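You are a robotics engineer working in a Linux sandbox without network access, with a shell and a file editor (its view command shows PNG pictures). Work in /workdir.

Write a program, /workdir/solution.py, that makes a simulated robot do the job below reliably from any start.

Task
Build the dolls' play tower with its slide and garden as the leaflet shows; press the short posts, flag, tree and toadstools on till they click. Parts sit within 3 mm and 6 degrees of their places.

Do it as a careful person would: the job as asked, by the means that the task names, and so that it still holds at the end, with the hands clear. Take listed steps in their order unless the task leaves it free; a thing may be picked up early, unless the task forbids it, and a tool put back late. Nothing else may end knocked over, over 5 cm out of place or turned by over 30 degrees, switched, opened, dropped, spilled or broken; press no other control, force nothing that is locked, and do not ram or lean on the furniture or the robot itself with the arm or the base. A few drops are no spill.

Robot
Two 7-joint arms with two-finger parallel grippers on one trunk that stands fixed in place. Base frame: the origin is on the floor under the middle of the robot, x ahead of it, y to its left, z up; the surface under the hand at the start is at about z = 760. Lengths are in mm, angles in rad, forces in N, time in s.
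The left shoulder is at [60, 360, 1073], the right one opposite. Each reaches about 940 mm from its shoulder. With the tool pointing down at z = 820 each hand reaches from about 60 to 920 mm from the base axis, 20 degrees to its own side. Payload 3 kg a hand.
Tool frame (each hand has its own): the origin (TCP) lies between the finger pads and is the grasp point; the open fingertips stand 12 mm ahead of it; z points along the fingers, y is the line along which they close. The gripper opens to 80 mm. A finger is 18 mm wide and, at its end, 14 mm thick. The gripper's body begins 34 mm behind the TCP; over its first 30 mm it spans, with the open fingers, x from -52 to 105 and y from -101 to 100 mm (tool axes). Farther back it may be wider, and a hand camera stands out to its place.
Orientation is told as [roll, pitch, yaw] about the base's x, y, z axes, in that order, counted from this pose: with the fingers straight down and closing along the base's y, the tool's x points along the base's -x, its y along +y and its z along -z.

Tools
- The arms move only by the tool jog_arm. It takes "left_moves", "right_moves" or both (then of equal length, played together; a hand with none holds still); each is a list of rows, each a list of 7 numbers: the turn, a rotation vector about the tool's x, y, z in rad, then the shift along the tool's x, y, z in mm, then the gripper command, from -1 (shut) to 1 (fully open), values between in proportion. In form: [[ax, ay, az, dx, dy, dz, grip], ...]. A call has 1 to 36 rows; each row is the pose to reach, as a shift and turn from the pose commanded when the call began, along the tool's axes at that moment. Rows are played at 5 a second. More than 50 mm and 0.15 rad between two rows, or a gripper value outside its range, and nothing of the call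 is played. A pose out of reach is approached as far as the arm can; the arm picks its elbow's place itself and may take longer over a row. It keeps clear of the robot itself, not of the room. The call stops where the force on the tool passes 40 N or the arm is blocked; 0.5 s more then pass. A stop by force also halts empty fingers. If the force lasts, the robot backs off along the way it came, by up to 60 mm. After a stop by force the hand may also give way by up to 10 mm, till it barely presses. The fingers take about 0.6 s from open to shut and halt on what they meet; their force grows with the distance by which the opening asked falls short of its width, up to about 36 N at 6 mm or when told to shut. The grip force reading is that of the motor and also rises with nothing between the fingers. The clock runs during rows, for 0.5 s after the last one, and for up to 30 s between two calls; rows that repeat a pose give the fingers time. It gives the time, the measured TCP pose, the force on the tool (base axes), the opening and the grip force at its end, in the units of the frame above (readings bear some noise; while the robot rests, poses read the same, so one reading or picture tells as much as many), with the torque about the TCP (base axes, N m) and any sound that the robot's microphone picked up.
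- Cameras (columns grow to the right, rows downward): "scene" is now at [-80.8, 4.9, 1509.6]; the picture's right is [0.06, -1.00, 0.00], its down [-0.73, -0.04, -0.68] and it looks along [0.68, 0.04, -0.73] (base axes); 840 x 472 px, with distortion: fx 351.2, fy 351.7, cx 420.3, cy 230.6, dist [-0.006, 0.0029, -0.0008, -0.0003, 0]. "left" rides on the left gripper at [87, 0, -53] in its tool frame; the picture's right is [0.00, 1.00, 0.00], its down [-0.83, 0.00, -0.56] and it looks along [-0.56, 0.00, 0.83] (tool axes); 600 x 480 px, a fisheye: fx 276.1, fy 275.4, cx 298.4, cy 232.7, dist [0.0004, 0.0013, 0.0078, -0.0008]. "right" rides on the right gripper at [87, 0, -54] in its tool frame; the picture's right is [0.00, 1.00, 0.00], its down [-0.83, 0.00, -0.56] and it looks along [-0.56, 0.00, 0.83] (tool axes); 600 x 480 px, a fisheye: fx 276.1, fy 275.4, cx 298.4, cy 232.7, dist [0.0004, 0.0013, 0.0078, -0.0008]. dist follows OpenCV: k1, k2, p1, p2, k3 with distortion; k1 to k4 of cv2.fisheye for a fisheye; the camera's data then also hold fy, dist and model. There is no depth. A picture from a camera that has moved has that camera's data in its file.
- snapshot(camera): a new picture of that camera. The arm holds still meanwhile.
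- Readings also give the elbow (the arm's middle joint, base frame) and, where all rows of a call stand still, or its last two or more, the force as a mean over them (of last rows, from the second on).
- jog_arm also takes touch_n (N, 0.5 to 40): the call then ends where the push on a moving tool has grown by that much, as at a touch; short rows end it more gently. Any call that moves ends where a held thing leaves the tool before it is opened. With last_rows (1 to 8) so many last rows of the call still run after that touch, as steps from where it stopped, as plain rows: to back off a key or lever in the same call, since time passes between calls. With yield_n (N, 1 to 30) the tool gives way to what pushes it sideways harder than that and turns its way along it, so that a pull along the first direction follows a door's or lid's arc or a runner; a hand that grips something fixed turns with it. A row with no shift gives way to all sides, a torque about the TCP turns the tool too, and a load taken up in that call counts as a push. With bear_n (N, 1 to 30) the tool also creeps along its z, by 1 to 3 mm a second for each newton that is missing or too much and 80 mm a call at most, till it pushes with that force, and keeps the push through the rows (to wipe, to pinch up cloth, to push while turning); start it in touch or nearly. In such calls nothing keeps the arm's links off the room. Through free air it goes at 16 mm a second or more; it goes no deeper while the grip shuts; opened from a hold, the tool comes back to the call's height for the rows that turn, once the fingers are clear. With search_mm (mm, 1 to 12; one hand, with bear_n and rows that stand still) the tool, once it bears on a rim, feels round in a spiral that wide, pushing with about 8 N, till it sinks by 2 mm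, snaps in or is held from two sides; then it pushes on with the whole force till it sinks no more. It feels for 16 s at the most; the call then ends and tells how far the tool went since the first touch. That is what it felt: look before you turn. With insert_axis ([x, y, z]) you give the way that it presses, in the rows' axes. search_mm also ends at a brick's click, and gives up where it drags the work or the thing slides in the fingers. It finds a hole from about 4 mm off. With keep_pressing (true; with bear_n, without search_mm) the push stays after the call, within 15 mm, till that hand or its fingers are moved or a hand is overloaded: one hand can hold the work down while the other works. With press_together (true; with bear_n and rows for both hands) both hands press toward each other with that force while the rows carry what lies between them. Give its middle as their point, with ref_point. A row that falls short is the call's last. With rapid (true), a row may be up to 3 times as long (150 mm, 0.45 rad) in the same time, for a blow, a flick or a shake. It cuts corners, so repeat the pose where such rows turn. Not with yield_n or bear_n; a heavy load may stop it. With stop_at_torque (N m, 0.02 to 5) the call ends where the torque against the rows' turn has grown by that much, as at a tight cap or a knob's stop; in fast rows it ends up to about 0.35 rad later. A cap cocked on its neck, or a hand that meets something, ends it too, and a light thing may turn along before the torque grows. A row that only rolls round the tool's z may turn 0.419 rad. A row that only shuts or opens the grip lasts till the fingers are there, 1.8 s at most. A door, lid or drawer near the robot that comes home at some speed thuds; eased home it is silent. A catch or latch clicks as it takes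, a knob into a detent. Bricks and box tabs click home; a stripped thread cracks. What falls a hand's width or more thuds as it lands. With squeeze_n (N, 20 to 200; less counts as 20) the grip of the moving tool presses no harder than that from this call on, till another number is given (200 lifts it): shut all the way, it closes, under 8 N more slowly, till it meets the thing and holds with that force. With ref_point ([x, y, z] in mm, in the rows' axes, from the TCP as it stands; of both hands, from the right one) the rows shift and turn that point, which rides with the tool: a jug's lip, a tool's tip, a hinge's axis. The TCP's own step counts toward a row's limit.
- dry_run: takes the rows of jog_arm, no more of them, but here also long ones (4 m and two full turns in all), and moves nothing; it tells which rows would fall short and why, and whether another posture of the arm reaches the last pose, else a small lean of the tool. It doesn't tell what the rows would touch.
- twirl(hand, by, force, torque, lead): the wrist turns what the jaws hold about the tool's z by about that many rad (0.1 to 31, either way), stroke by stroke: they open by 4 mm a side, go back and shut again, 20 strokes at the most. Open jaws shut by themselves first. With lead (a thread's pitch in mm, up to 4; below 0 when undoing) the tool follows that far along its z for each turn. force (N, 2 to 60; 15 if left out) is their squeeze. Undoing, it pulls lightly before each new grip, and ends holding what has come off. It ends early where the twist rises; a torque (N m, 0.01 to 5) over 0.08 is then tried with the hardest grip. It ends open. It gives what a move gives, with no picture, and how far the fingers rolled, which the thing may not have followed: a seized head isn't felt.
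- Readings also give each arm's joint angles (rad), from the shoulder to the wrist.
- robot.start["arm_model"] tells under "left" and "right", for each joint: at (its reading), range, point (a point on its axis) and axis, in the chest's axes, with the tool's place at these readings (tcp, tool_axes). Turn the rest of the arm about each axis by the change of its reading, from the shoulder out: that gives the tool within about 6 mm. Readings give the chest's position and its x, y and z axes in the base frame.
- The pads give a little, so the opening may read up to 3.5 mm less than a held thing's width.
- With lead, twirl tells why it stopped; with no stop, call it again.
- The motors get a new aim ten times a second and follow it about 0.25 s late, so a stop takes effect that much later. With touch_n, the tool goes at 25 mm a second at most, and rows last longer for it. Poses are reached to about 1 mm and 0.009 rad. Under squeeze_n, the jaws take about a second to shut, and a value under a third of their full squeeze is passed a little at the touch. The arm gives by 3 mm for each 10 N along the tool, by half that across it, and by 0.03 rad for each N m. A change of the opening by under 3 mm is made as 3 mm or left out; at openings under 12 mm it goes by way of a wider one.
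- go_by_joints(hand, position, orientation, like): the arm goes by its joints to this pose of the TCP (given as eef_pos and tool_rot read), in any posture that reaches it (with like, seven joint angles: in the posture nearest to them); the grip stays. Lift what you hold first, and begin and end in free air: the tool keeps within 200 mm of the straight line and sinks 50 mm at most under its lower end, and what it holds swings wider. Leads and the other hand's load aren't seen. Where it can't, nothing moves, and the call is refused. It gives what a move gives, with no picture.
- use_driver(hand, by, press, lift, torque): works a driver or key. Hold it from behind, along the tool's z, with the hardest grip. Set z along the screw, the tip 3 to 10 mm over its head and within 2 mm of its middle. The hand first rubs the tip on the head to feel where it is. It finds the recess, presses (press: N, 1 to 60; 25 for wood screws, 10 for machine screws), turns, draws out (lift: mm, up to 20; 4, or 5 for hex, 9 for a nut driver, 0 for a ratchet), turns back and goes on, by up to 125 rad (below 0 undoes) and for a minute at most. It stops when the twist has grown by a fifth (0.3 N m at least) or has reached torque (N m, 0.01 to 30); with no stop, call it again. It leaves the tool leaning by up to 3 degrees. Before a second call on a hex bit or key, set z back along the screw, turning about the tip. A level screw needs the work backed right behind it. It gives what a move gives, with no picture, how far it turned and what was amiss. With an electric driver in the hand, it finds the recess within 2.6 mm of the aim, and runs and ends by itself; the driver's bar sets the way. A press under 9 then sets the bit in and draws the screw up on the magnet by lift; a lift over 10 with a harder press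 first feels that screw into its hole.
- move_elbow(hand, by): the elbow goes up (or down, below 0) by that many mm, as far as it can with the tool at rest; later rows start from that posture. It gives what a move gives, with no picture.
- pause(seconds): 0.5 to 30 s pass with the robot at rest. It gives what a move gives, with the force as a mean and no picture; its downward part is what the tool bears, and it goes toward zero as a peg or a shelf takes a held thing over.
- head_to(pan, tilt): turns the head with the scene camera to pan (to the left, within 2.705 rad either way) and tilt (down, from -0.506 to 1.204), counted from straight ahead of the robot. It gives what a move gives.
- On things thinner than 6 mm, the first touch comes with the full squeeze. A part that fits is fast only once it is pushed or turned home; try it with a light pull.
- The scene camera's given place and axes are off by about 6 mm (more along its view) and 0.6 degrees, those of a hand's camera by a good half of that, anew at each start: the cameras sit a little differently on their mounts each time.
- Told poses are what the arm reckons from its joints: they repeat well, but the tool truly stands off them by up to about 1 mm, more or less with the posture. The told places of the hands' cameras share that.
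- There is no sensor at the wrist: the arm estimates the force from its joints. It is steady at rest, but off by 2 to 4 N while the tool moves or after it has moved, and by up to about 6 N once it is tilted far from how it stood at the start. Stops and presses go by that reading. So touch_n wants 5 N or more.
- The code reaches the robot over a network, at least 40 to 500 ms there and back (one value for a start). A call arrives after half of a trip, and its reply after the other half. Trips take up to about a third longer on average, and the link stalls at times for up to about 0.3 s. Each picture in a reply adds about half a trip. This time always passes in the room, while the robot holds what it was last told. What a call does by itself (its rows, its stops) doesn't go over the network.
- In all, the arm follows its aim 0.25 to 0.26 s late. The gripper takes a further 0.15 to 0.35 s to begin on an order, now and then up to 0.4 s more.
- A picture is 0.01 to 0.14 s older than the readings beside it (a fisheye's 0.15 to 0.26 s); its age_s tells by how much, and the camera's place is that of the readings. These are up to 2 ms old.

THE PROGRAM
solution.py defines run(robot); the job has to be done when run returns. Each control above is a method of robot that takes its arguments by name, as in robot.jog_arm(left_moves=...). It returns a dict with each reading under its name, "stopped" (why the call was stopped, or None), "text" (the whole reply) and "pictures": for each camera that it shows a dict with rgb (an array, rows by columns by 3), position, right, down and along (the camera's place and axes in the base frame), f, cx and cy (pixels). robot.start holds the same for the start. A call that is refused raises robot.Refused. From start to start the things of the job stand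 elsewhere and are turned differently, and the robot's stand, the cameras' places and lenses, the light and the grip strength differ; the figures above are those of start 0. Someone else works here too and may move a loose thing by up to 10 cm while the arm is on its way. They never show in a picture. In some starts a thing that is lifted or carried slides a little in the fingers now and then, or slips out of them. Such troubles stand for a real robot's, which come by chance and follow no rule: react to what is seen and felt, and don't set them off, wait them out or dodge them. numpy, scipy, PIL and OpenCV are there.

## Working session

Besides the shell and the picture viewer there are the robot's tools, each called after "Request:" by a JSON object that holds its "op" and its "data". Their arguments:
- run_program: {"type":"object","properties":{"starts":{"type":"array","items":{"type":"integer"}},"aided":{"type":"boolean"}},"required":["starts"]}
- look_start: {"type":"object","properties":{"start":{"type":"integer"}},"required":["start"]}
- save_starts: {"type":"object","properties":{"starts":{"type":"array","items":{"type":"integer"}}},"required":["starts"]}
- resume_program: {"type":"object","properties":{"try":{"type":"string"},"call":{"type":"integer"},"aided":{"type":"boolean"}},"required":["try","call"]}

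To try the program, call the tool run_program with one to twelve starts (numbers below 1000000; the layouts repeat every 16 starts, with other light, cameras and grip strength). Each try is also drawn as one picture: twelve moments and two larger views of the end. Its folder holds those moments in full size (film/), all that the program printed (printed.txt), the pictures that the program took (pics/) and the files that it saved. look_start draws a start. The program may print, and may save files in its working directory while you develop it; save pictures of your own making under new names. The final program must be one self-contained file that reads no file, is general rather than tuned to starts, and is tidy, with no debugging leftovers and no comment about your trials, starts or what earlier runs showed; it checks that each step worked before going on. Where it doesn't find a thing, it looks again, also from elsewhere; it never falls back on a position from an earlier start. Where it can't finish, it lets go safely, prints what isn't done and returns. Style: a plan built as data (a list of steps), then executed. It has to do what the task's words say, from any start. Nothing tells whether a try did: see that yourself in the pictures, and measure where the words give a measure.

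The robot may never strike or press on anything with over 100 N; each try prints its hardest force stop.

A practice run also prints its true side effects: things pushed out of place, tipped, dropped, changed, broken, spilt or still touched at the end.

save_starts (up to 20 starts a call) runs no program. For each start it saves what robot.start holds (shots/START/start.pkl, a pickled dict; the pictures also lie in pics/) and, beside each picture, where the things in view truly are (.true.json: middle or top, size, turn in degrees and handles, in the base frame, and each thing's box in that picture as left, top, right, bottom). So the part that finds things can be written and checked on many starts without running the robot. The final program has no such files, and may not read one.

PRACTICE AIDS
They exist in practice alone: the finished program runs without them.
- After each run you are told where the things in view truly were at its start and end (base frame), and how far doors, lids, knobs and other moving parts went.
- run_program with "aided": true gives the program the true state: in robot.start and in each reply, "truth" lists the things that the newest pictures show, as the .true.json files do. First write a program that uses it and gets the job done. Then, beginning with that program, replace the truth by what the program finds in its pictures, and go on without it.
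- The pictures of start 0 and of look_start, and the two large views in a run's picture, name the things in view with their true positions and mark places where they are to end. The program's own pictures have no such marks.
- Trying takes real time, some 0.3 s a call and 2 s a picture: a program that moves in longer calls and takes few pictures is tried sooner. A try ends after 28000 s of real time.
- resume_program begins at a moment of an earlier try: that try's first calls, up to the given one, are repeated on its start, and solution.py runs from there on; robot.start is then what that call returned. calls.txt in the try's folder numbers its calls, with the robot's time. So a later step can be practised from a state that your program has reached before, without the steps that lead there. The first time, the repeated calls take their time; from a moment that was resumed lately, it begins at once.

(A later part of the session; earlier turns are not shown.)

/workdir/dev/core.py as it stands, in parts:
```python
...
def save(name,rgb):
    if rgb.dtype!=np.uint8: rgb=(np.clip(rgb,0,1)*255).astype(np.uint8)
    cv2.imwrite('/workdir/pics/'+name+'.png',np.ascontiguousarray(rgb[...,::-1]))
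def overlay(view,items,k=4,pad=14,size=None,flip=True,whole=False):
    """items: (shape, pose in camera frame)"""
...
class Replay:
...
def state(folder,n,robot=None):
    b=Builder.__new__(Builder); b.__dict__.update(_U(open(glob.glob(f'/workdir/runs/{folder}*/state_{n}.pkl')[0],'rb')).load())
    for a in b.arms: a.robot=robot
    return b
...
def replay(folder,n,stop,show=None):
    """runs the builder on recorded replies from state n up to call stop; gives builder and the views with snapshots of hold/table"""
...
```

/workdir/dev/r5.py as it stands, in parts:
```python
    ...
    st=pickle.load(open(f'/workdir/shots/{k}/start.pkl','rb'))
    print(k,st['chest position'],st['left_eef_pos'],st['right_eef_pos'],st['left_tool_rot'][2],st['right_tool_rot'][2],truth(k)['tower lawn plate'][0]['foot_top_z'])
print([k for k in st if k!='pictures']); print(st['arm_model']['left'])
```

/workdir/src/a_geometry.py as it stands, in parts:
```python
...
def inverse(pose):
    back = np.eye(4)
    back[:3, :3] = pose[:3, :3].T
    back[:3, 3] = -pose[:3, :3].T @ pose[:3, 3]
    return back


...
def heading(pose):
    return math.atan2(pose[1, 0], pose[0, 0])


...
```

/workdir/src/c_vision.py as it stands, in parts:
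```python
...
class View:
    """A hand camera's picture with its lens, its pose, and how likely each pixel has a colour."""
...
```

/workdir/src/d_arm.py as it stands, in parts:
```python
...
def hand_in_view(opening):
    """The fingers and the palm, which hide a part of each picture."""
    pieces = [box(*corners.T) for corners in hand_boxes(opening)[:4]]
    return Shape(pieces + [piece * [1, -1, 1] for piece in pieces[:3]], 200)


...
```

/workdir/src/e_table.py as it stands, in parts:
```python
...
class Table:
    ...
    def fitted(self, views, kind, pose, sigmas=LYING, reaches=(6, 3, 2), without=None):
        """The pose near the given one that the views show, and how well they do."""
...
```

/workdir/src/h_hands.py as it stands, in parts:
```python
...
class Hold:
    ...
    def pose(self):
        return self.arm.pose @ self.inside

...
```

```bash
cd /workdir; wc -l runs/014_start0/trace.txt runs/014_start7/trace.txt; tail -40 runs/014_start0/trace.txt | cut -c1-220; echo ------; grep -n "== \|step\|aside" runs/014_start7/trace.txt | cut -c1-160 | head -70
```

```text
  175 runs/014_start0/trace.txt
  688 runs/014_start7/trace.txt
  863 total
[200] host [ 0.07  0.66 -0.05  0.    0.   -0.  ] 0.65 95
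[200] off [-6.99  3.23 57.36] 0.9
[202] hold [-0.6  0.1  0.3] [0.  0.1 0.2] 0.80 951 [-0.7  0.1  0.3] [0.  0.1 0.1] 0.81 961
[202] plate [-0.17  0.08  0.04 -0.   -0.    0.  ] 0.95 781
[202] host [-0.38 -0.02  0.    0.   -0.   -0.  ] 0.37 95
[202] off [-0.41  0.36 21.86] 0.3
[204] hold [ 0.4 -0.1 -0.2] [0.1 0.  0.1] 0.81 957 [ 0.4 -0.2 -0.2] [0.1 0.1 0.2] 0.81 960
[204] plate [ 0.06  0.04 -0.04 -0.   -0.   -0.  ] 0.96 776
[204] host [-0.35 -0.   -0.06  0.    0.   -0.  ] 0.17 43
[204] off [-0.32 -0.06  9.73] 0.3
[205] sunk [ 0.01 -0.25  8.7 ] [-0.9 -0.6  1.9]
[207] sunk [-0.07 -0.62  8.49] [-1.2 -0.2  1.1]
[208] search [-0.86  0.38  1.5 ] 
stopped in row 2 (left hand): it sank and bears again, or is held from two sides; the commanded pose is now the measured one
[209] sunk [-0.76  0.38  1.5 ] [1.4 0.7 0.9]
[210] press 10 [-0.87  0.25  1.5 ] [1.4 0.8 0.6] None
[213] placed [-0.63  0.08  1.53] [0.27 1.14 0.54] 0.84 868 plate [540.71 100.9  760.15]
[213] state slide
[213] == slide slide right 0 (-28, 0, 63) 1.8
[216] unsure crown 0.58 139 290
[216] Traceback (most recent call last):
  File "solution.py", line 1725, in run
    _run(r)
    ~~~~^^^
  File "solution.py", line 1676, in run
    builder.carry_out(step)
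    ~~~~~~~~~~~~~~~~~^^^^^^
  File "solution.py", line 1712, in _saving
    trace('state',step.name); return _carry(self,step,*a)
                                     ~~~~~~^^^^^^^^^^^^^^
  File "solution.py", line 1668, in carry_out
    self.pick(move.part, move.take)
    ~~~~~~~~~^^^^^^^^^^^^^^^^^^^^^^
  File "solution.py", line 1482, in pick
    table.review(views[-1], table.things)
    ~~~~~~~~~~~~^^^^^^^^^^^^^^^^^^^^^^^^^
  File "solution.py", line 1077, in review
    raise Trouble(f"not where it was: {', '.join(moved)}")
<run_path>.Trouble: not where it was: toadstool

------
4:[46] == trunk None right 8 (0, 0, 42) 4.5
12:[61] == trunk None right 8 (0, 0, 42) 4.5
20:[76] == trunk None right 8 (0, 0, 42) 4.5
28:[91] == trunk None right 8 (0, 0, 42) 4.5
36:[106] == trunk None right 8 (0, 0, 42) 4.5
45:[122] == trunk None right 8 (0, 0, 42) 4.5
53:[137] == trunk None right 8 (0, 0, 42) 4.5
61:[152] == trunk None right 8 (0, 0, 42) 4.5
69:[167] == trunk None right 8 (0, 0, 42) 4.5
77:[182] == trunk None right 8 (0, 0, 42) 4.5
85:[197] == trunk None right 8 (0, 0, 42) 4.5
93:[212] == trunk None right 8 (0, 0, 42) 4.5
101:[227] == trunk None right 8 (0, 0, 42) 4.5
109:[242] == trunk None right 8 (0, 0, 42) 4.5
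117:[257] == trunk None right 8 (0, 0, 42) 4.5
125:[272] == trunk None right 8 (0, 0, 42) 4.5
133:[287] == trunk None right 8 (0, 0, 42) 4.5
141:[302] == trunk None right 8 (0, 0, 42) 4.5
149:[317] == trunk None right 8 (0, 0, 42) 4.5
157:[332] == trunk None right 8 (0, 0, 42) 4.5
165:[347] == trunk None right 8 (0, 0, 42) 4.5
173:[362] == trunk None right 8 (0, 0, 42) 4.5
181:[377] == trunk None right 8 (0, 0, 42) 4.5
189:[392] == trunk None right 8 (0, 0, 42) 4.5
197:[407] == trunk None right 8 (0, 0, 42) 4.5
205:[422] == trunk None right 8 (0, 0, 42) 4.5
213:[437] == trunk None right 8 (0, 0, 42) 4.5
221:[452] == trunk None right 8 (0, 0, 42) 4.5
229:[467] == trunk None right 8 (0, 0, 42) 4.5
237:[482] == trunk None right 8 (0, 0, 42) 4.5
245:[497] == trunk None right 8 (0, 0, 42) 4.5
253:[512] == trunk None right 8 (0, 0, 42) 4.5
261:[527] == trunk None right 8 (0, 0, 42) 4.5
269:[542] == trunk None right 8 (0, 0, 42) 4.5
277:[557] == trunk None right 8 (0, 0, 42) 4.5
285:[572] == trunk None right 8 (0, 0, 42) 4.5
293:[587] == trunk None right 8 (0, 0, 42) 4.5
301:[602] == trunk None right 8 (0, 0, 42) 4.5
309:[617] == trunk None right 8 (0, 0, 42) 4.5
317:[632] == trunk None right 8 (0, 0, 42) 4.5
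325:[647] == trunk None right 8 (0, 0, 42) 4.5
333:[662] == trunk None right 8 (0, 0, 42) 4.5
341:[677] == trunk None right 8 (0, 0, 42) 4.5
349:[692] == trunk None right 8 (0, 0, 42) 4.5
357:[707] == trunk None right 8 (0, 0, 42) 4.5
365:[722] == trunk None right 8 (0, 0, 42) 4.5
373:[737] == trunk None right 8 (0, 0, 42) 4.5
381:[752] == trunk None right 8 (0, 0, 42) 4.5
389:[767] == trunk None right 8 (0, 0, 42) 4.5
397:[782] == trunk None right 8 (0, 0, 42) 4.5
405:[797] == trunk None right 8 (0, 0, 42) 4.5
413:[812] == trunk None right 8 (0, 0, 42) 4.5
421:[827] == trunk None right 8 (0, 0, 42) 4.5
429:[842] == trunk None right 8 (0, 0, 42) 4.5
437:[857] == trunk None right 8 (0, 0, 42) 4.5
445:[872] == trunk None right 8 (0, 0, 42) 4.5
453:[887] == trunk None right 8 (0, 0, 42) 4.5
461:[902] == trunk None right 8 (0, 0, 42) 4.5
469:[917] == trunk None right 8 (0, 0, 42) 4.5
477:[932] == trunk None right 8 (0, 0, 42) 4.5
485:[947] == trunk None right 8 (0, 0, 42) 4.5
493:[962] == trunk None right 8 (0, 0, 42) 4.5
501:[977] == trunk None right 8 (0, 0, 42) 4.5
509:[992] == trunk None right 8 (0, 0, 42) 4.5
517:[1007] == trunk None right 8 (0, 0, 42) 4.5
525:[1022] == trunk None right 8 (0, 0, 42) 4.5
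533:[1037] == trunk None right 8 (0, 0, 42) 4.5
541:[1052] == trunk None right 8 (0, 0, 42) 4.5
549:[1067] == trunk None right 8 (0, 0, 42) 4.5
557:[1082] == trunk None right 8 (0, 0, 42) 4.5
```

```bash
cd /workdir; head -22 runs/014_start7/trace.txt | cut -c1-220; echo ...; sed -n '557,700p' runs/014_start7/trace.txt | grep -v "hold\|plate\|File\|\^\^" | cut -c1-200
```

```text
[17] left [0.   4.1  3.79] 0.89
[38] right [ 4.59  0.7  -1.26] 0.94
[46] state sandpit
[46] == trunk None right 8 (0, 0, 42) 4.5
[50] part [-0.01 -0.11 -0.03 -0.    0.   -0.  ] 0.95 391
[55] hold [ 1.   1.5 -0.1] [-0.6 -1.  -0.1] 0.83 223 [ 1.3  1.5 -0.4] [-0.7 -1.1 -0.2] 0.84 223
[55] off [ 0.35 -1.72 48.8 ] 1.3
[57] hold [-0.   0.1 -0.1] [-0.2  0.2 -0. ] 0.77 204 [ 0.3  0.1 -0.3] [-0.2  0.6 -0. ] 0.75 200
[57] off [-0.43  0.13  8.21] 0.3
[58] sunk [ 1.01  0.14 -0.28] [-2.4  0.5 -0.1]
[61] placed [-0.45  0.28 -0.5 ] [0.32 0.03 0.01] 0.91 224 plate [614.05 -58.25 760.  ]
[61] == trunk None right 8 (0, 0, 42) 4.5
[65] part [ 0.04 -0.16 -0.02  0.   -0.    0.  ] 0.95 390
[70] hold [ 0.6  1.5 -0.2] [-0.8 -0.6 -0.1] 0.85 231 [ 0.6  1.5 -0.4] [-1.1 -1.3 -0.3] 0.86 233
[70] off [-0.17  0.32 48.83] 0.9
[72] hold [-0.3  0.1  0.1] [-0.3 -0.1 -0. ] 0.81 217 [-1.4  0.1  1.1] [-0.3 -0.1 -0. ] 0.82 223
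[72] off [0.02 0.63 7.29] 0.3
[73] sunk [ 1.19 -0.25  0.1 ] [-0.7 -0.6  2.3]
[76] placed [-0.1   0.17 -0.26] [ 0.28  0.16 -0.03] 0.92 226 plate [614.05 -58.25 760.  ]
[76] == trunk None right 8 (0, 0, 42) 4.5
[80] part [-0.05 -0.01  0.03  0.    0.    0.  ] 0.94 387
[85] hold [ 0.5  1.8 -0. ] [ 0.5 -0.9  0. ] 0.82 222 [ 0.7  1.8 -0.4] [ 0.6 -1.3 -0. ] 0.81 217
...
[1082] == trunk None right 8 (0, 0, 42) 4.5
[1086] part [-0.01  0.21  0.13  0.   -0.    0.  ] 0.95 389
[1091] off [ 0.19 -0.77 49.77] 0.9
[1093] off [-0.02 -0.19  6.67] 0.4
[1094] sunk [ 1.51 -1.28 -0.16] [-1.   2.1 -0.4]
[1097] == trunk None right 8 (0, 0, 42) 4.5
[1101] part [-0.   -0.1  -0.01 -0.   -0.   -0.  ] 0.94 390
[1106] off [ 0.61 -0.1  48.73] 1.3
[1108] off [-0.71  0.85  7.31] 1.0
[1109] sunk [ 0.79  0.14 -0.02] [-1.6  0.4 -0.1]
[1112] == trunk None right 8 (0, 0, 42) 4.5
[1116] part [-0.01  0.07  0.05 -0.   -0.    0.01] 0.95 392
[1121] off [ 0.83  0.17 49.72] 1.3
[1123] off [-0.35 -0.3   8.16] 0.7
[1124] sunk [ 1.19 -0.84 -0.08] [-0.5  1.8 -1.7]
[1127] == ladder None right 0 (-2, 0, 58) 1.4
[1129] unsure slide 0.63 280 208
[1129] unsure trunk 0.5 130 199
[1131] part [ 0.1   0.01  0.08 -0.   -0.    0.  ] 0.81 657
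[1136] off [ 0.66  2.12 48.11] 1.3
[1138] off [-0.31  0.42  5.85] 0.2
[1139] sunk [ 0.63 -0.06  1.04] [-1.8  1.7 -2.6]
[1142] == sandpit sandpit right 0 (0, 0, 13) 2.6
[1144] unsure crown 0.48 127 239
[1146] part [0.16 0.06 0.21 0.   0.   0.  ] 0.75 458
[1151] off [ 1.59 -0.   54.04] 2.6
[1153] off [ 0.22 -0.22 19.79] 0.6
[1155] off [-0.23 -0.21  7.76] 0.3
[1156] sunk [-0.39 -1.54  0.02] [-0.2  3.2 -1.6]
[1157] press 10 [-0.56 -1.54 -0.18] [-0.2  2.8 -2.9] None
[1160] state short post 1
[1160] == short post short post 1 right 8 (0, 0, 50) 0.2
[1164] part [ 0.29  0.08 -0.04 -0.   -0.    0.03] 0.82 368
[1169] off [ 0.76  2.69 61.37] 1.2
[1171] off [ 0.36 -0.5  25.04] 0.7
[1173] off [-0.22 -0.03 15.06] 0.7
[1174] lined [-0.79 -0.6  14.11] 0.1
[1175] lined [ 0.41 -0.   15.31] 0.1
[1176] lined [ 0.08 -0.33 14.4 ] 0.5
[1177] sunk [ 0.03 -0.55  2.4 ] [ 0.1  1.5 -0.6]
[1178] press 20 [ 0.39 -0.14  1.9 ] [-2.7 -0.3 14.6] None
[1179] press 29 [ 0.9  -0.2  -1.09] [-4.2 -3.8 28.2] snap
[1182] state short post 2
[1182] == short post short post 2 right 16 (0, 0, 50) 1.0
[1186] part [ 0.52  0.13 -0.02  0.   -0.    0.  ] 0.85 423
[1191] off [ 2.96  1.64 61.57] 1.7
[1193] off [ 0.2   0.45 25.16] 1.0
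[1195] off [-0.21 -0.02 14.4 ] 0.5
[1196] lined [ 0.05 -0.91 14.83] 0.2
[1197] lined [-0.62  0.53 14.46] 0.3
[1198] lined [ 0.15  0.19 13.53] 0.2
[1199] sunk [ 0.45 -0.11  1.03] [-0.5  2.9 -1.3]
[1200] press 20 [ 1.06 -0.16  0.45] [-2.4  1.  12.7] None
[1201] press 29 [ 1.03 -0.15 -2.42] [-2.4 -0.8 29.3] snap
[1204] state short post 3
[1204] == short post short post 3 right 24 (0, 0, 50) 1.6
[1208] part [ 0.29  0.09  0.05  0.    0.   -0.01] 0.82 434
[1213] off [ 0.82  2.79 62.12] 0.8
[1215] off [ 0.77  0.69 25.62] 0.8
[1217] off [-0.39  0.06 13.99] 0.4
[1218] lined [-0.81 -1.5  14.52] 0.2
[1219] lined [-0.19  0.18 14.52] 0.3
[1220] sunk [ 0.11  0.08 10.52] [ 0.4  4.9 -2. ]
[1222] sunk [-1.03 -0.44  0.84] [ 2.3  2.2 -2. ]
[1223] press 20 [-0.89 -0.36  0.74] [-0.9 -1.8 12.7] None
[1224] press 29 [0.48 0.13 0.1 ] [-1.7 -0.9 32.3] None
[1225] Traceback (most recent call last):
    _run(r)
    builder.carry_out(step)
    trace('state',step.name); return _carry(self,step,*a)
    self.place(move)
    arm.press(force)
    return self.push((0.15 * inward - UP) * (GIVE * force + 2.5), force)
    return self.touch(self.path([shift(*way) @ self.pose], 1.0), force)
    raise Trouble(f"the arm stopped: {stopped}")
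<run_path>.Trouble: the arm stopped: stopped in row 12 (right hand): the force on the tool passed its limit at 41 N (the readings are from after the stop); the commanded pose is now the measured one
```

View /workdir/runs/014_start7/film.png

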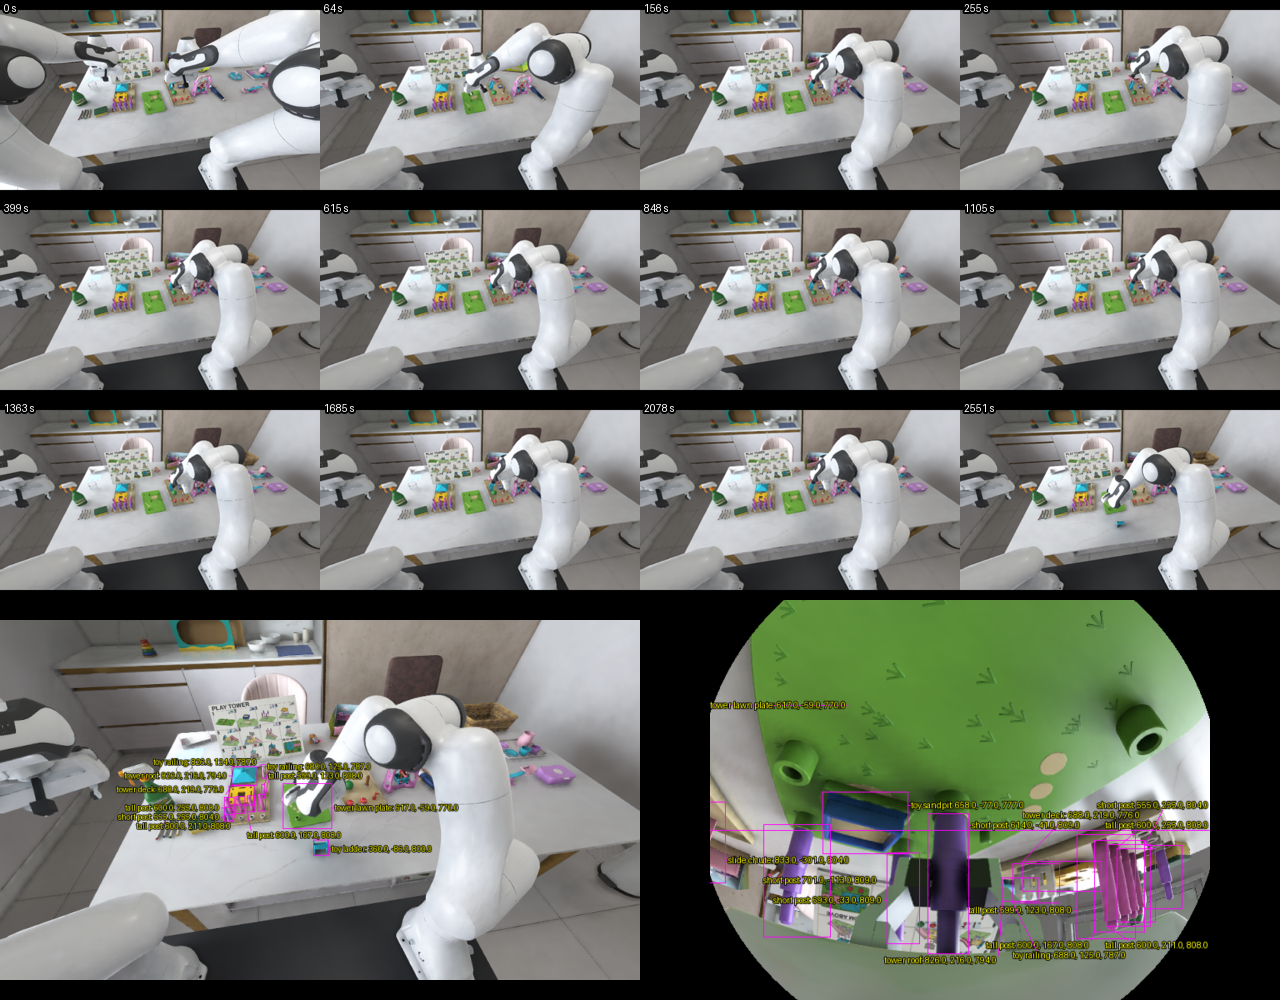

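```bash
cd /workdir/dev; cat > t16.py <<'E'
from core import *
R=Replay('014_start7')
for n in list(range(1176,1181))+list(range(1198,1203))+list(range(1219,1225)):
    nm,k,rep=R.log[n]
    print(n+1,nm,k.get('touch_n'),len(k.get('right_moves',[])),rep['right_eef_pos'],rep['right_ft_force'],rep.get('heard'),(rep['stopped'] or '')[:90])
del R
b,seen=replay('014_start0',213,216)
v,things=seen[216]
old=state('014_start0',213)
for t,o in zip(b.table.parts,old.table.parts):
    if t.kind.name in('toadstool','crown','flag','trunk','slide'): print(t.kind.name,o.pose[:3,3],t.pose[:3,3],t.lost,t.seen_from)
cam=inverse(v.pose)
save('v',overlay(v,[(t.kind.looks[0][0],cam@t.pose) for t in old.table.parts if t.kind.name in('toadstool','crown','flag','trunk','slide')],size=(900,600)))
E
python t16.py
```

```text
1177 jog_arm 6 22 [690.2, -34.3, 825.2] [0.1, 1.5, -0.6] None stopped in row 17 (right hand): the force on the tool changed by as much as was asked; the
1178 jog_arm 20 12 [690.3, -34.1, 824.7] [-2.7, -0.3, 14.6] None 
1179 jog_arm 29 15 [690.1, -34.3, 821.7] [-4.2, -3.8, 28.2] snap 
1180 jog_arm None 2 [690.9, -34.9, 822.0] [-0.7, 0.7, -1.4] None 
1181 jog_arm 9.0 5 [682.8, -36.9, 847.6] [0.2, 0.9, -2.3] None 
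1199 jog_arm 6 21 [697.9, -114.5, 825.0] [-0.5, 2.9, -1.3] None stopped in row 18 (right hand): the force on the tool changed by as much as was asked; the
1200 jog_arm 20 12 [698.1, -114.7, 824.4] [-2.4, 1.0, 12.7] None 
1201 jog_arm 29 15 [697.3, -114.8, 821.5] [-2.4, -0.8, 29.3] snap 
1202 jog_arm None 2 [697.7, -114.8, 821.5] [0.4, 1.7, -2.8] None 
1203 jog_arm 9.0 5 [684.6, -120.0, 847.4] [-0.8, 3.5, -2.1] None 
1220 jog_arm 6 22 [611.0, -41.7, 832.4] [0.4, 4.9, -2.0] None stopped in row 9 (right hand): the force on the tool changed by as much as was asked; the 
1221 jog_arm 14 10 [610.8, -41.7, 832.2] [-1.3, 2.8, 10.7] None 
1222 jog_arm 6 18 [609.8, -42.5, 822.7] [2.3, 2.2, -2.0] snap stopped in row 4 (right hand): the force on the tool changed by as much as was asked; the 
1223 jog_arm 20 12 [609.8, -42.4, 822.6] [-0.9, -1.8, 12.7] None 
1224 jog_arm 29 15 [610.2, -42.3, 821.9] [-1.7, -0.9, 32.3] None 
1225 jog_arm 33 16 [611.2, -42.3, 815.5] [-2.9, 1.4, 1.2] None stopped in row 12 (right hand): the force on the tool passed its limit at 41 N (the readin
== slide slide right 0 (-28, 0, 63) 1.8
unsure crown 0.61 139 290
Trouble not where it was: toadstool
slide [ 797.8  -150.16  764.12] [ 797.8  -150.16  764.12] False 148.39779710164083
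crown [617.18 -95.9  764.31] [616.98 -94.82 764.33] False 290.4043120612886
toadstool [532.89 -80.36 763.9 ] [533.43 -74.79 763.97] False 358.482901572086
toadstool [ 531.03 -141.35  763.75] [ 530.73 -134.95  763.76] False 342.77641371721063
trunk [ 615.56 -187.01  764.85] [ 612.95 -185.09  764.94] False 261.63313106540966
flag [ 534.   -189.27  763.7 ] [ 529.26 -187.2   763.83] False 330.4564198452595
```

View /workdir/pics/v.png

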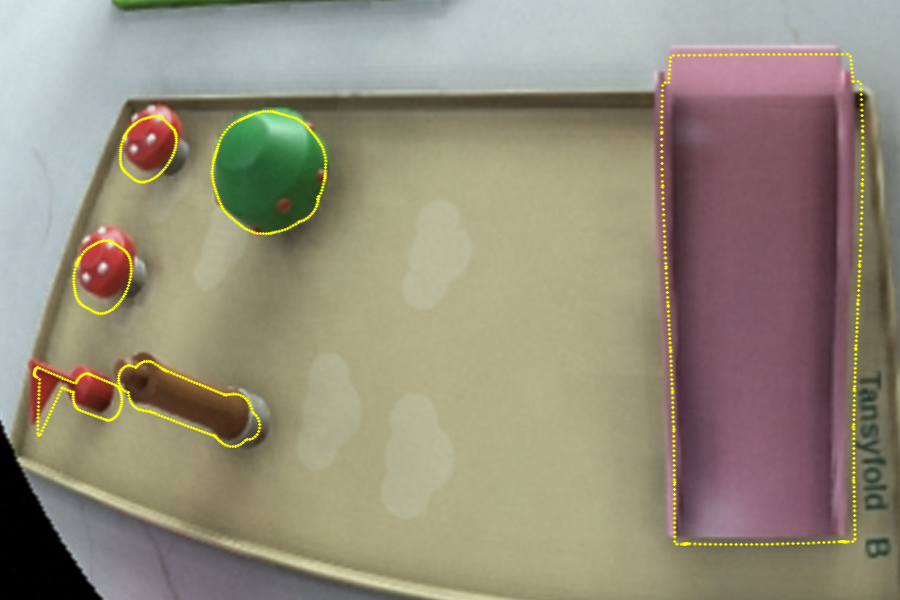

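```bash
cd /workdir/dev; ls ../runs/014_start0 | head -30; cat > t16.py <<'E'
from core import *
R=Replay('014_start0')
b=state('014_start0',sorted(int(f.split('state_')[1][:-4]) for f in glob.glob('../runs/014_start0/state_*'))[0])
names=('toadstool','crown','flag','trunk','slide')
ps=[t for t in b.table.parts if t.kind.name in names]
print([(t.kind.name,t.pose[:2,3]) for t in ps])
for n,(nm,k,rep) in enumerate(R.log):
    if nm=='snapshot' and n>20:
        arm=[a for a in b.arms if a.name==k['camera']][0]
        p=rep['pictures'][arm.name]; v=View({**p,'rgb':cv2.imdecode(p['rgb'],1)},arm); v.tool=v.told@inverse(arm.camera); v.hand=hand_in_view(rep[arm.name+'_width'])
        o=[]
        for t in ps:
            pose,r=b.table.fitted([v],t.kind,t.pose,reaches=(12,8,4,2),without=t)
            o.append(f'{(pose-t.pose)[:2,3].round(1)}' if r.share>.55 and r.sought>45 else '-')
        if any(x!='-' for x in o): print(n+1,round(rep['clock']),arm.name,*o)
E
python t16.py
```

```text
calls.txt
film
film.png
pics
printed.txt
rec.pkl
solution.py
state_105.pkl
state_126.pkl
state_147.pkl
state_170.pkl
state_191.pkl
state_213.pkl
state_46.pkl
state_84.pkl
trace.txt
[('slide', array([ 797.42, -148.36])), ('crown', array([618.85, -93.98])), ('toadstool', array([534.1 , -76.33])), ('toadstool', array([ 531.79, -136.56])), ('trunk', array([ 615.62, -187.27])), ('flag', array([ 530.04, -188.95]))]Traceback (most recent call last):
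  File "/workdir/dev/t16.py", line 10, in <module>
    p=rep['pictures'][arm.name]; v=View({**p,'rgb':cv2.imdecode(p['rgb'],1)},arm); v.tool=v.told@inverse(arm.camera); v.hand=hand_in_view(rep[arm.name+'_width'])
                                                                                                                                          ~~~^^^^^^^^^^^^^^^^^^^
KeyError: 'left_width'
```

```bash
cd /workdir/dev; sed -i "s/hand_in_view(rep\[arm.name+'_width'\])/hand_in_view(40)/; s/round(rep\['clock'\]),//" t16.py; python t16.py; grep -n "==" ../runs/014_start0/trace.txt
```

```text
[('slide', array([ 797.42, -148.36])), ('crown', array([618.85, -93.98])), ('toadstool', array([534.1 , -76.33])), ('toadstool', array([ 531.79, -136.56])), ('trunk', array([ 615.62, -187.27])), ('flag', array([ 530.04, -188.95]))]
25 left [-3.3  0.9] - - - - -
28 right [-2.  -4.3] [-2.6 -3.9] [-1.9 -1.3] [-2.1 -1.1] - -
30 right - - [-2.4 -2. ] [-2.4 -2.2] - [-2.7 -1. ]
32 right [-2.7 -1.3] [-3.  -3.3] [-2.1 -0.9] [-2.3 -0.6] - -
34 right - [-2.8 -3.5] [-2.6 -1.4] [-2.5 -1.3] - -
36 right - [-2.4 -2.9] - [-2.  -0.4] [-2.4 -0.5] -
38 right - [-2.9 -3.3] - - [-3.2 -2.1] [-2.1  0.6]
40 right [-0.3 -1.4] [ 1.1 -2.3] [-0.1 -0. ] [-0.1 -0. ] [-0.1 -0. ] [-0.3  0. ]
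42 right [ 1.3 -0.6] [ 1.8 -0.9] [1.6 1.1] [1.7 1.3] [1.4 1.7] [1.5 0.9]
44 right [0.7 1.3] [0.2 1. ] - - - -
46 right [-0.3  0.8] [-1.6 -0.1] - - - -
48 right [-0.9 -1.3] [-1.4 -2.1] [-0.5  0.3] [-0.5  0.5] [-1.7  1. ] [-0.9  0.5]
50 right [-0.9 -0.3] - [-0.8  0.9] [-0.9  1.1] [-2.3  1.3] -
55 right - - [-1.4 -3.6] - - -
63 right [ 0.4 -1.8] - - [2.7 0. ] [0.1 0.2] [ 4.  -0.3]
65 right [-0.3 -1.7] - - [2.7 0.1] [-0.5  0.5] [2.7 0.6]
94 left - - - [-5.  -2.5] - [-5.2 -1.7]
96 left - [-5.6 -4.4] - - - [-4.6 -3.1]
98 left - - - - - [-4.6 -2.6]
105 left [-2.6 -5.9] [-5.4 -4.5] - - - [-4.3 -3.1]
136 left - [-3.3 -6.1] [-3.7 -3.5] [-3.3 -4. ] [-3.1 -0.7] [-2.7 -1.4]
138 left - [-3.6 -6.6] [-4.2 -4. ] [-3.2 -3.9] [-3.6 -0.8] -
140 left - [-3.6 -6.4] [-4.1 -3.8] [-3.6 -3.5] [-3.6 -0.7] -
147 left - [-3.6 -6.5] [-4.1 -3.7] [-3.4 -3.9] [-3.5 -0.6] -
149 left [-5.  -6.8] - - - - -
156 left - [-5.  -6.3] - - - -
158 left - [-4.6 -6.6] - - - -
170 left - [-4.5 -6.5] - - - -
179 left [-4.3 -5.6] - - [-5.1 -3.1] [-4.5 -4.5] [-5.4 -3.1]
181 left - [-5.4 -5.2] [-5.1 -3.3] [-5.3 -2.8] [-4.1 -4.8] -
183 left - [-4.9 -6.4] [-5.1 -3.6] [-5.1 -3.6] [-4.2 -5.2] -
191 left - [-5.2 -5.7] [-5.1 -2.8] [-4.9 -2.9] [-4.1 -4.8] -
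193 left - [-0.9 -6.8] [-1.2 -4. ] [-1.1 -4.5] [ 0.3 -5.2] [-2. -4.]
195 left - - [-1.  -4.7] [-1. -5.] [ 0.5 -5.6] [-1.4 -5. ]
200 left - [-4.4 -6.8] [-4.8 -3.7] [-4.8 -3.3] [-3.4 -5. ] [-4.9 -3.1]
202 left - [-3.  -7.6] [-3.7 -4.5] [-4.  -4.2] [-2.7 -5.6] [-4.2 -4.2]
204 left - [-2.4 -8.1] [-3.5 -5.1] [-3.9 -4.7] [-3.3 -5. ] [-4.6 -3.8]
213 left - [-4.3 -6.8] [-4.3 -4.2] [-4.5 -3.9] [-3.  -5.6] [-4.8 -3.8]
216 right [-1.5  0.3] [-1.8 -0.8] [-0.8  1.7] [-0.8  1.7] [-2.7  2.2] [-1.5  1.8]
4:[46] == ladder None right 0 (-2, 0, 58) 1.2
13:[61] == sandpit sandpit right 0 (0, 0, 13) 3.5
33:[84] == short post short post 1 left 8 (0, 0, 50) 0.1
50:[105] == short post short post 2 right 24 (0, 0, 50) 1.1
69:[126] == short post short post 3 left 16 (0, 0, 50) 1.8
86:[147] == short post short post 4 left 0 (0, 0, 50) 1.8
107:[170] == deck deck left 0 (0, 34, 4) 0.2
132:[191] == ladder ladder left 8 (-2, 0, 58) 0.4
154:[213] == slide slide right 0 (-28, 0, 63) 1.8
```

```bash
cd /workdir/dev; cat > t16.py <<'E'
from core import *
R=Replay('014_start7')
b=state('014_start7',46)
t=[t for t in b.table.parts if t.kind.name=='slide'][0]
print(t.pose[:3,3],heading(t.pose))
ims=[]
for n,(nm,k,rep) in enumerate(R.log):
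    if nm=='snapshot' and n>38 and (n<70 or (n-47)%150==0 or 1120<n<1150):
        arm=[a for a in b.arms if a.name==k['camera']][0]
        p=rep['pictures'][arm.name]; v=View({**p,'rgb':cv2.imdecode(p['rgb'],1)},arm); v.tool=v.told@inverse(arm.camera); v.hand=hand_in_view(40)
        pose,r=b.table.fitted([v],t.kind,t.pose,(20,20,1,.003,.003,.2),reaches=(30,20,12,8,4,2),without=t)
        print(n+1,arm.name,(pose-t.pose)[:2,3].round(1),round(heading(pose),2),round(r.share,2),round(r.sought))
E
python t16.py; grep -n slide -A6 ../shots/7/pics/000_right.true.json | head -20
```

```text
[ 852.64 -297.32  764.3 ] -1.5099141889017482
40 right [ 0.2 -0.4] -1.51 0.9 115
42 right [-0.1  0. ] -1.5 0.89 153
44 right [-1.2  0.4] -1.54 0.7 176
46 right [0.1 0.2] -1.51 0.74 208
48 right [ 0.9 -0.1] -1.51 0.83 156
50 right [1.6 0. ] -1.52 0.83 99
55 right [1.9 0.3] -1.52 0.83 103
57 right [ 1.3 -0.3] -1.5 0.95 68
61 right [0.9 0.4] -1.53 0.79 100
63 right [ 0.1 -0. ] -1.51 0.86 159
65 right [0.5 0.2] -1.53 0.82 100
70 right [0.7 0.5] -1.53 0.83 103
1123 right [-17.9  -3.1] -1.53 0.8 91
1127 right [-18.9  -3.2] -1.53 0.87 108
1129 right [-19.3  -3. ] -1.53 0.7 282
1131 right [-20.   -2.9] -1.53 0.73 373
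1136 right [0. 0.] -1.51 0.0 0
1138 right [0. 0.] -1.51 0.0 0
1142 right [0. 0.] -1.51 0.0 0
1144 right [ 0.1 -2.4] -1.52 0.19 211
1146 right [ 0.2 -2.9] -1.53 0.11 248
1:{"time_s": 0.0, "things": [{"name": "tower lawn plate", "centre": [614.0, -60.0, 770.0], "size": [260.0, 170.0, 20.0], "yaw": -175.0, "tilt": 0, "foot_top_z": [760.0, 780.0], "box": [350, 140, 472, 297]}, {"name": "toy sandpit", "centre": [765.0, -348.0, 773.0], "size": [44.0, 44.0, 18.0], "yaw": -87.0, "tilt": 0, "foot_top_z": [764.0, 782.0], "box": [214, 293, 244, 317]}, {"name": "tall post", "centre": [600.0, 254.0, 808.0], "size": [17.0, 17.0, 89.0], "yaw": -90.0, "tilt": 0, "foot_top_z": [764.0, 853.0], "box": [541, 225, 574, 259]}, {"name": "tall post", "centre": [600.0, 210.0, 808.0], "size": [17.0, 17.0, 89.0], "yaw": -90.0, "tilt": 0, "foot_top_z": [764.0, 853.0], "box": [528, 226, 562, 260]}, {"name": "tall post", "centre": [600.0, 166.0, 808.0], "size": [17.0, 17.0, 89.0], "yaw": -90.0, "tilt": 0, "foot_top_z": [764.0, 853.0], "box": [513, 223, 547, 261]}, {"name": "tall post", "centre": [600.0, 122.0, 808.0], "size": [17.0, 17.0, 89.0], "yaw": -90.0, "tilt": 0, "foot_top_z": [764.0, 853.0], "box": [496, 222, 531, 262]}, {"name": "tower deck", "centre": [688.0, 218.0, 776.0], "size": [104.0, 104.0, 9.0], "yaw": -90.0, "tilt": 0, "foot_top_z": [772.0, 780.0], "box": [491, 244, 546, 288]}, {"name": "slide chute", "centre": [852.0, -298.0, 804.0], "size": [127.0, 50.0, 79.0], "yaw": -87.0, "tilt": 0, "foot_top_z": [764.0, 843.0], "box": [227, 322, 294, 370]}, {"name": "toy ladder", "centre": [760.0, -257.0, 804.0], "size": [51.0, 48.0, 79.0], "yaw": 93.0, "tilt": 0, "foot_top_z": [764.0, 843.0], "box": [259, 290, 295, 345]}, {"name": "toy railing", "centre": [688.0, 124.0, 787.0], "size": [56.0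, 6.0, 42.0], "yaw": 0.0, "tilt": 0, "foot_top_z": [765.0, 808.0], "box": [479, 256, 502, 293]}, {"name": "toy railing", "centre": [826.0, 124.0, 787.0], "size": [56.0, 6.0, 42.0], "yaw": 0.0, "tilt": 0, "foot_top_z": [765.0, 808.0], "box": [452, 307, 473, 338]}, {"name": "tower roof", "centre": [826.0, 216.0, 794.0], "size": [112.0, 112.0, 60.0], "yaw": -90.0, "tilt": 0, "foot_top_z": [764.0, 824.0], "box": [464, 291, 520, 336]}, {"name": "short post", "centre": [555.0, 254.0, 804.0], "size": [16.0, 16.0, 79.0], "yaw": -90.0, "tilt": 0, "foot_top_z": [765.0, 844.0], "box": [555, 206, 582, 232]}, {"name": "short post", "centre": [555.0, 210.0, 804.0], "size": [16.0, 16.0, 79.0], "yaw": -90.0, "tilt": 0, "foot_top_z": [765.0, 844.0], "box": [541, 205, 570, 232]}, {"name": "short post", "centre": [555.0, 166.0, 804.0], "size": [16.0, 16.0, 79.0], "yaw": -90.0, "tilt": 0, "foot_top_z": [765.0, 844.0], "box": [526, 203, 555, 232]}, {"name": "short post", "centre": [555.0, 122.0, 804.0], "size": [16.0, 16.0, 79.0], "yaw": -90.0, "tilt": 0, "foot_top_z": [765.0, 844.0], "box": [509, 202, 539, 232]}]}
```

```bash
cd /workdir/dev; sed -i 's/(n<70 or (n-47)%150==0 or 1120<n<1150)/(n-47)%75==0/; s/if nm==.snapshot. and n>38 and/if nm=="snapshot" and n>38 and (c:=c+1)%24==0 and True or False and/; s/^ims=\[\]/c=0/' t16.py; python t16.py
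```

```text
[ 852.64 -297.32  764.3 ] -1.5099141889017482
106 right [-0.5 -0.5] -1.52 0.87 98
178 right [-2.6 -0.8] -1.51 0.81 71
251 right [-5.6 -0.8] -1.52 0.86 103
321 right [-5.5 -0.6] -1.53 0.82 98
394 right [-8. -1.] -1.53 0.82 158
467 right [-7.6 -0.8] -1.54 0.74 102
538 right [-8.8 -1.3] -1.52 0.7 83
611 right [-9.5 -1.3] -1.52 0.8 107
681 right [-10.7  -1.4] -1.54 0.8 101
754 right [-14.1  -1.8] -1.53 0.77 155
827 right [-15.8  -2.7] -1.54 0.78 104
898 right [-24.7  -7.8] -1.38 0.45 140
971 right [-16.8  -2.6] -1.53 0.84 112
1041 right [-16.7  -2.9] -1.54 0.84 106
1114 right [-18.7  -2.6] -1.53 0.72 156
1191 right [10.1 -8.7] -1.96 0.26 154
```

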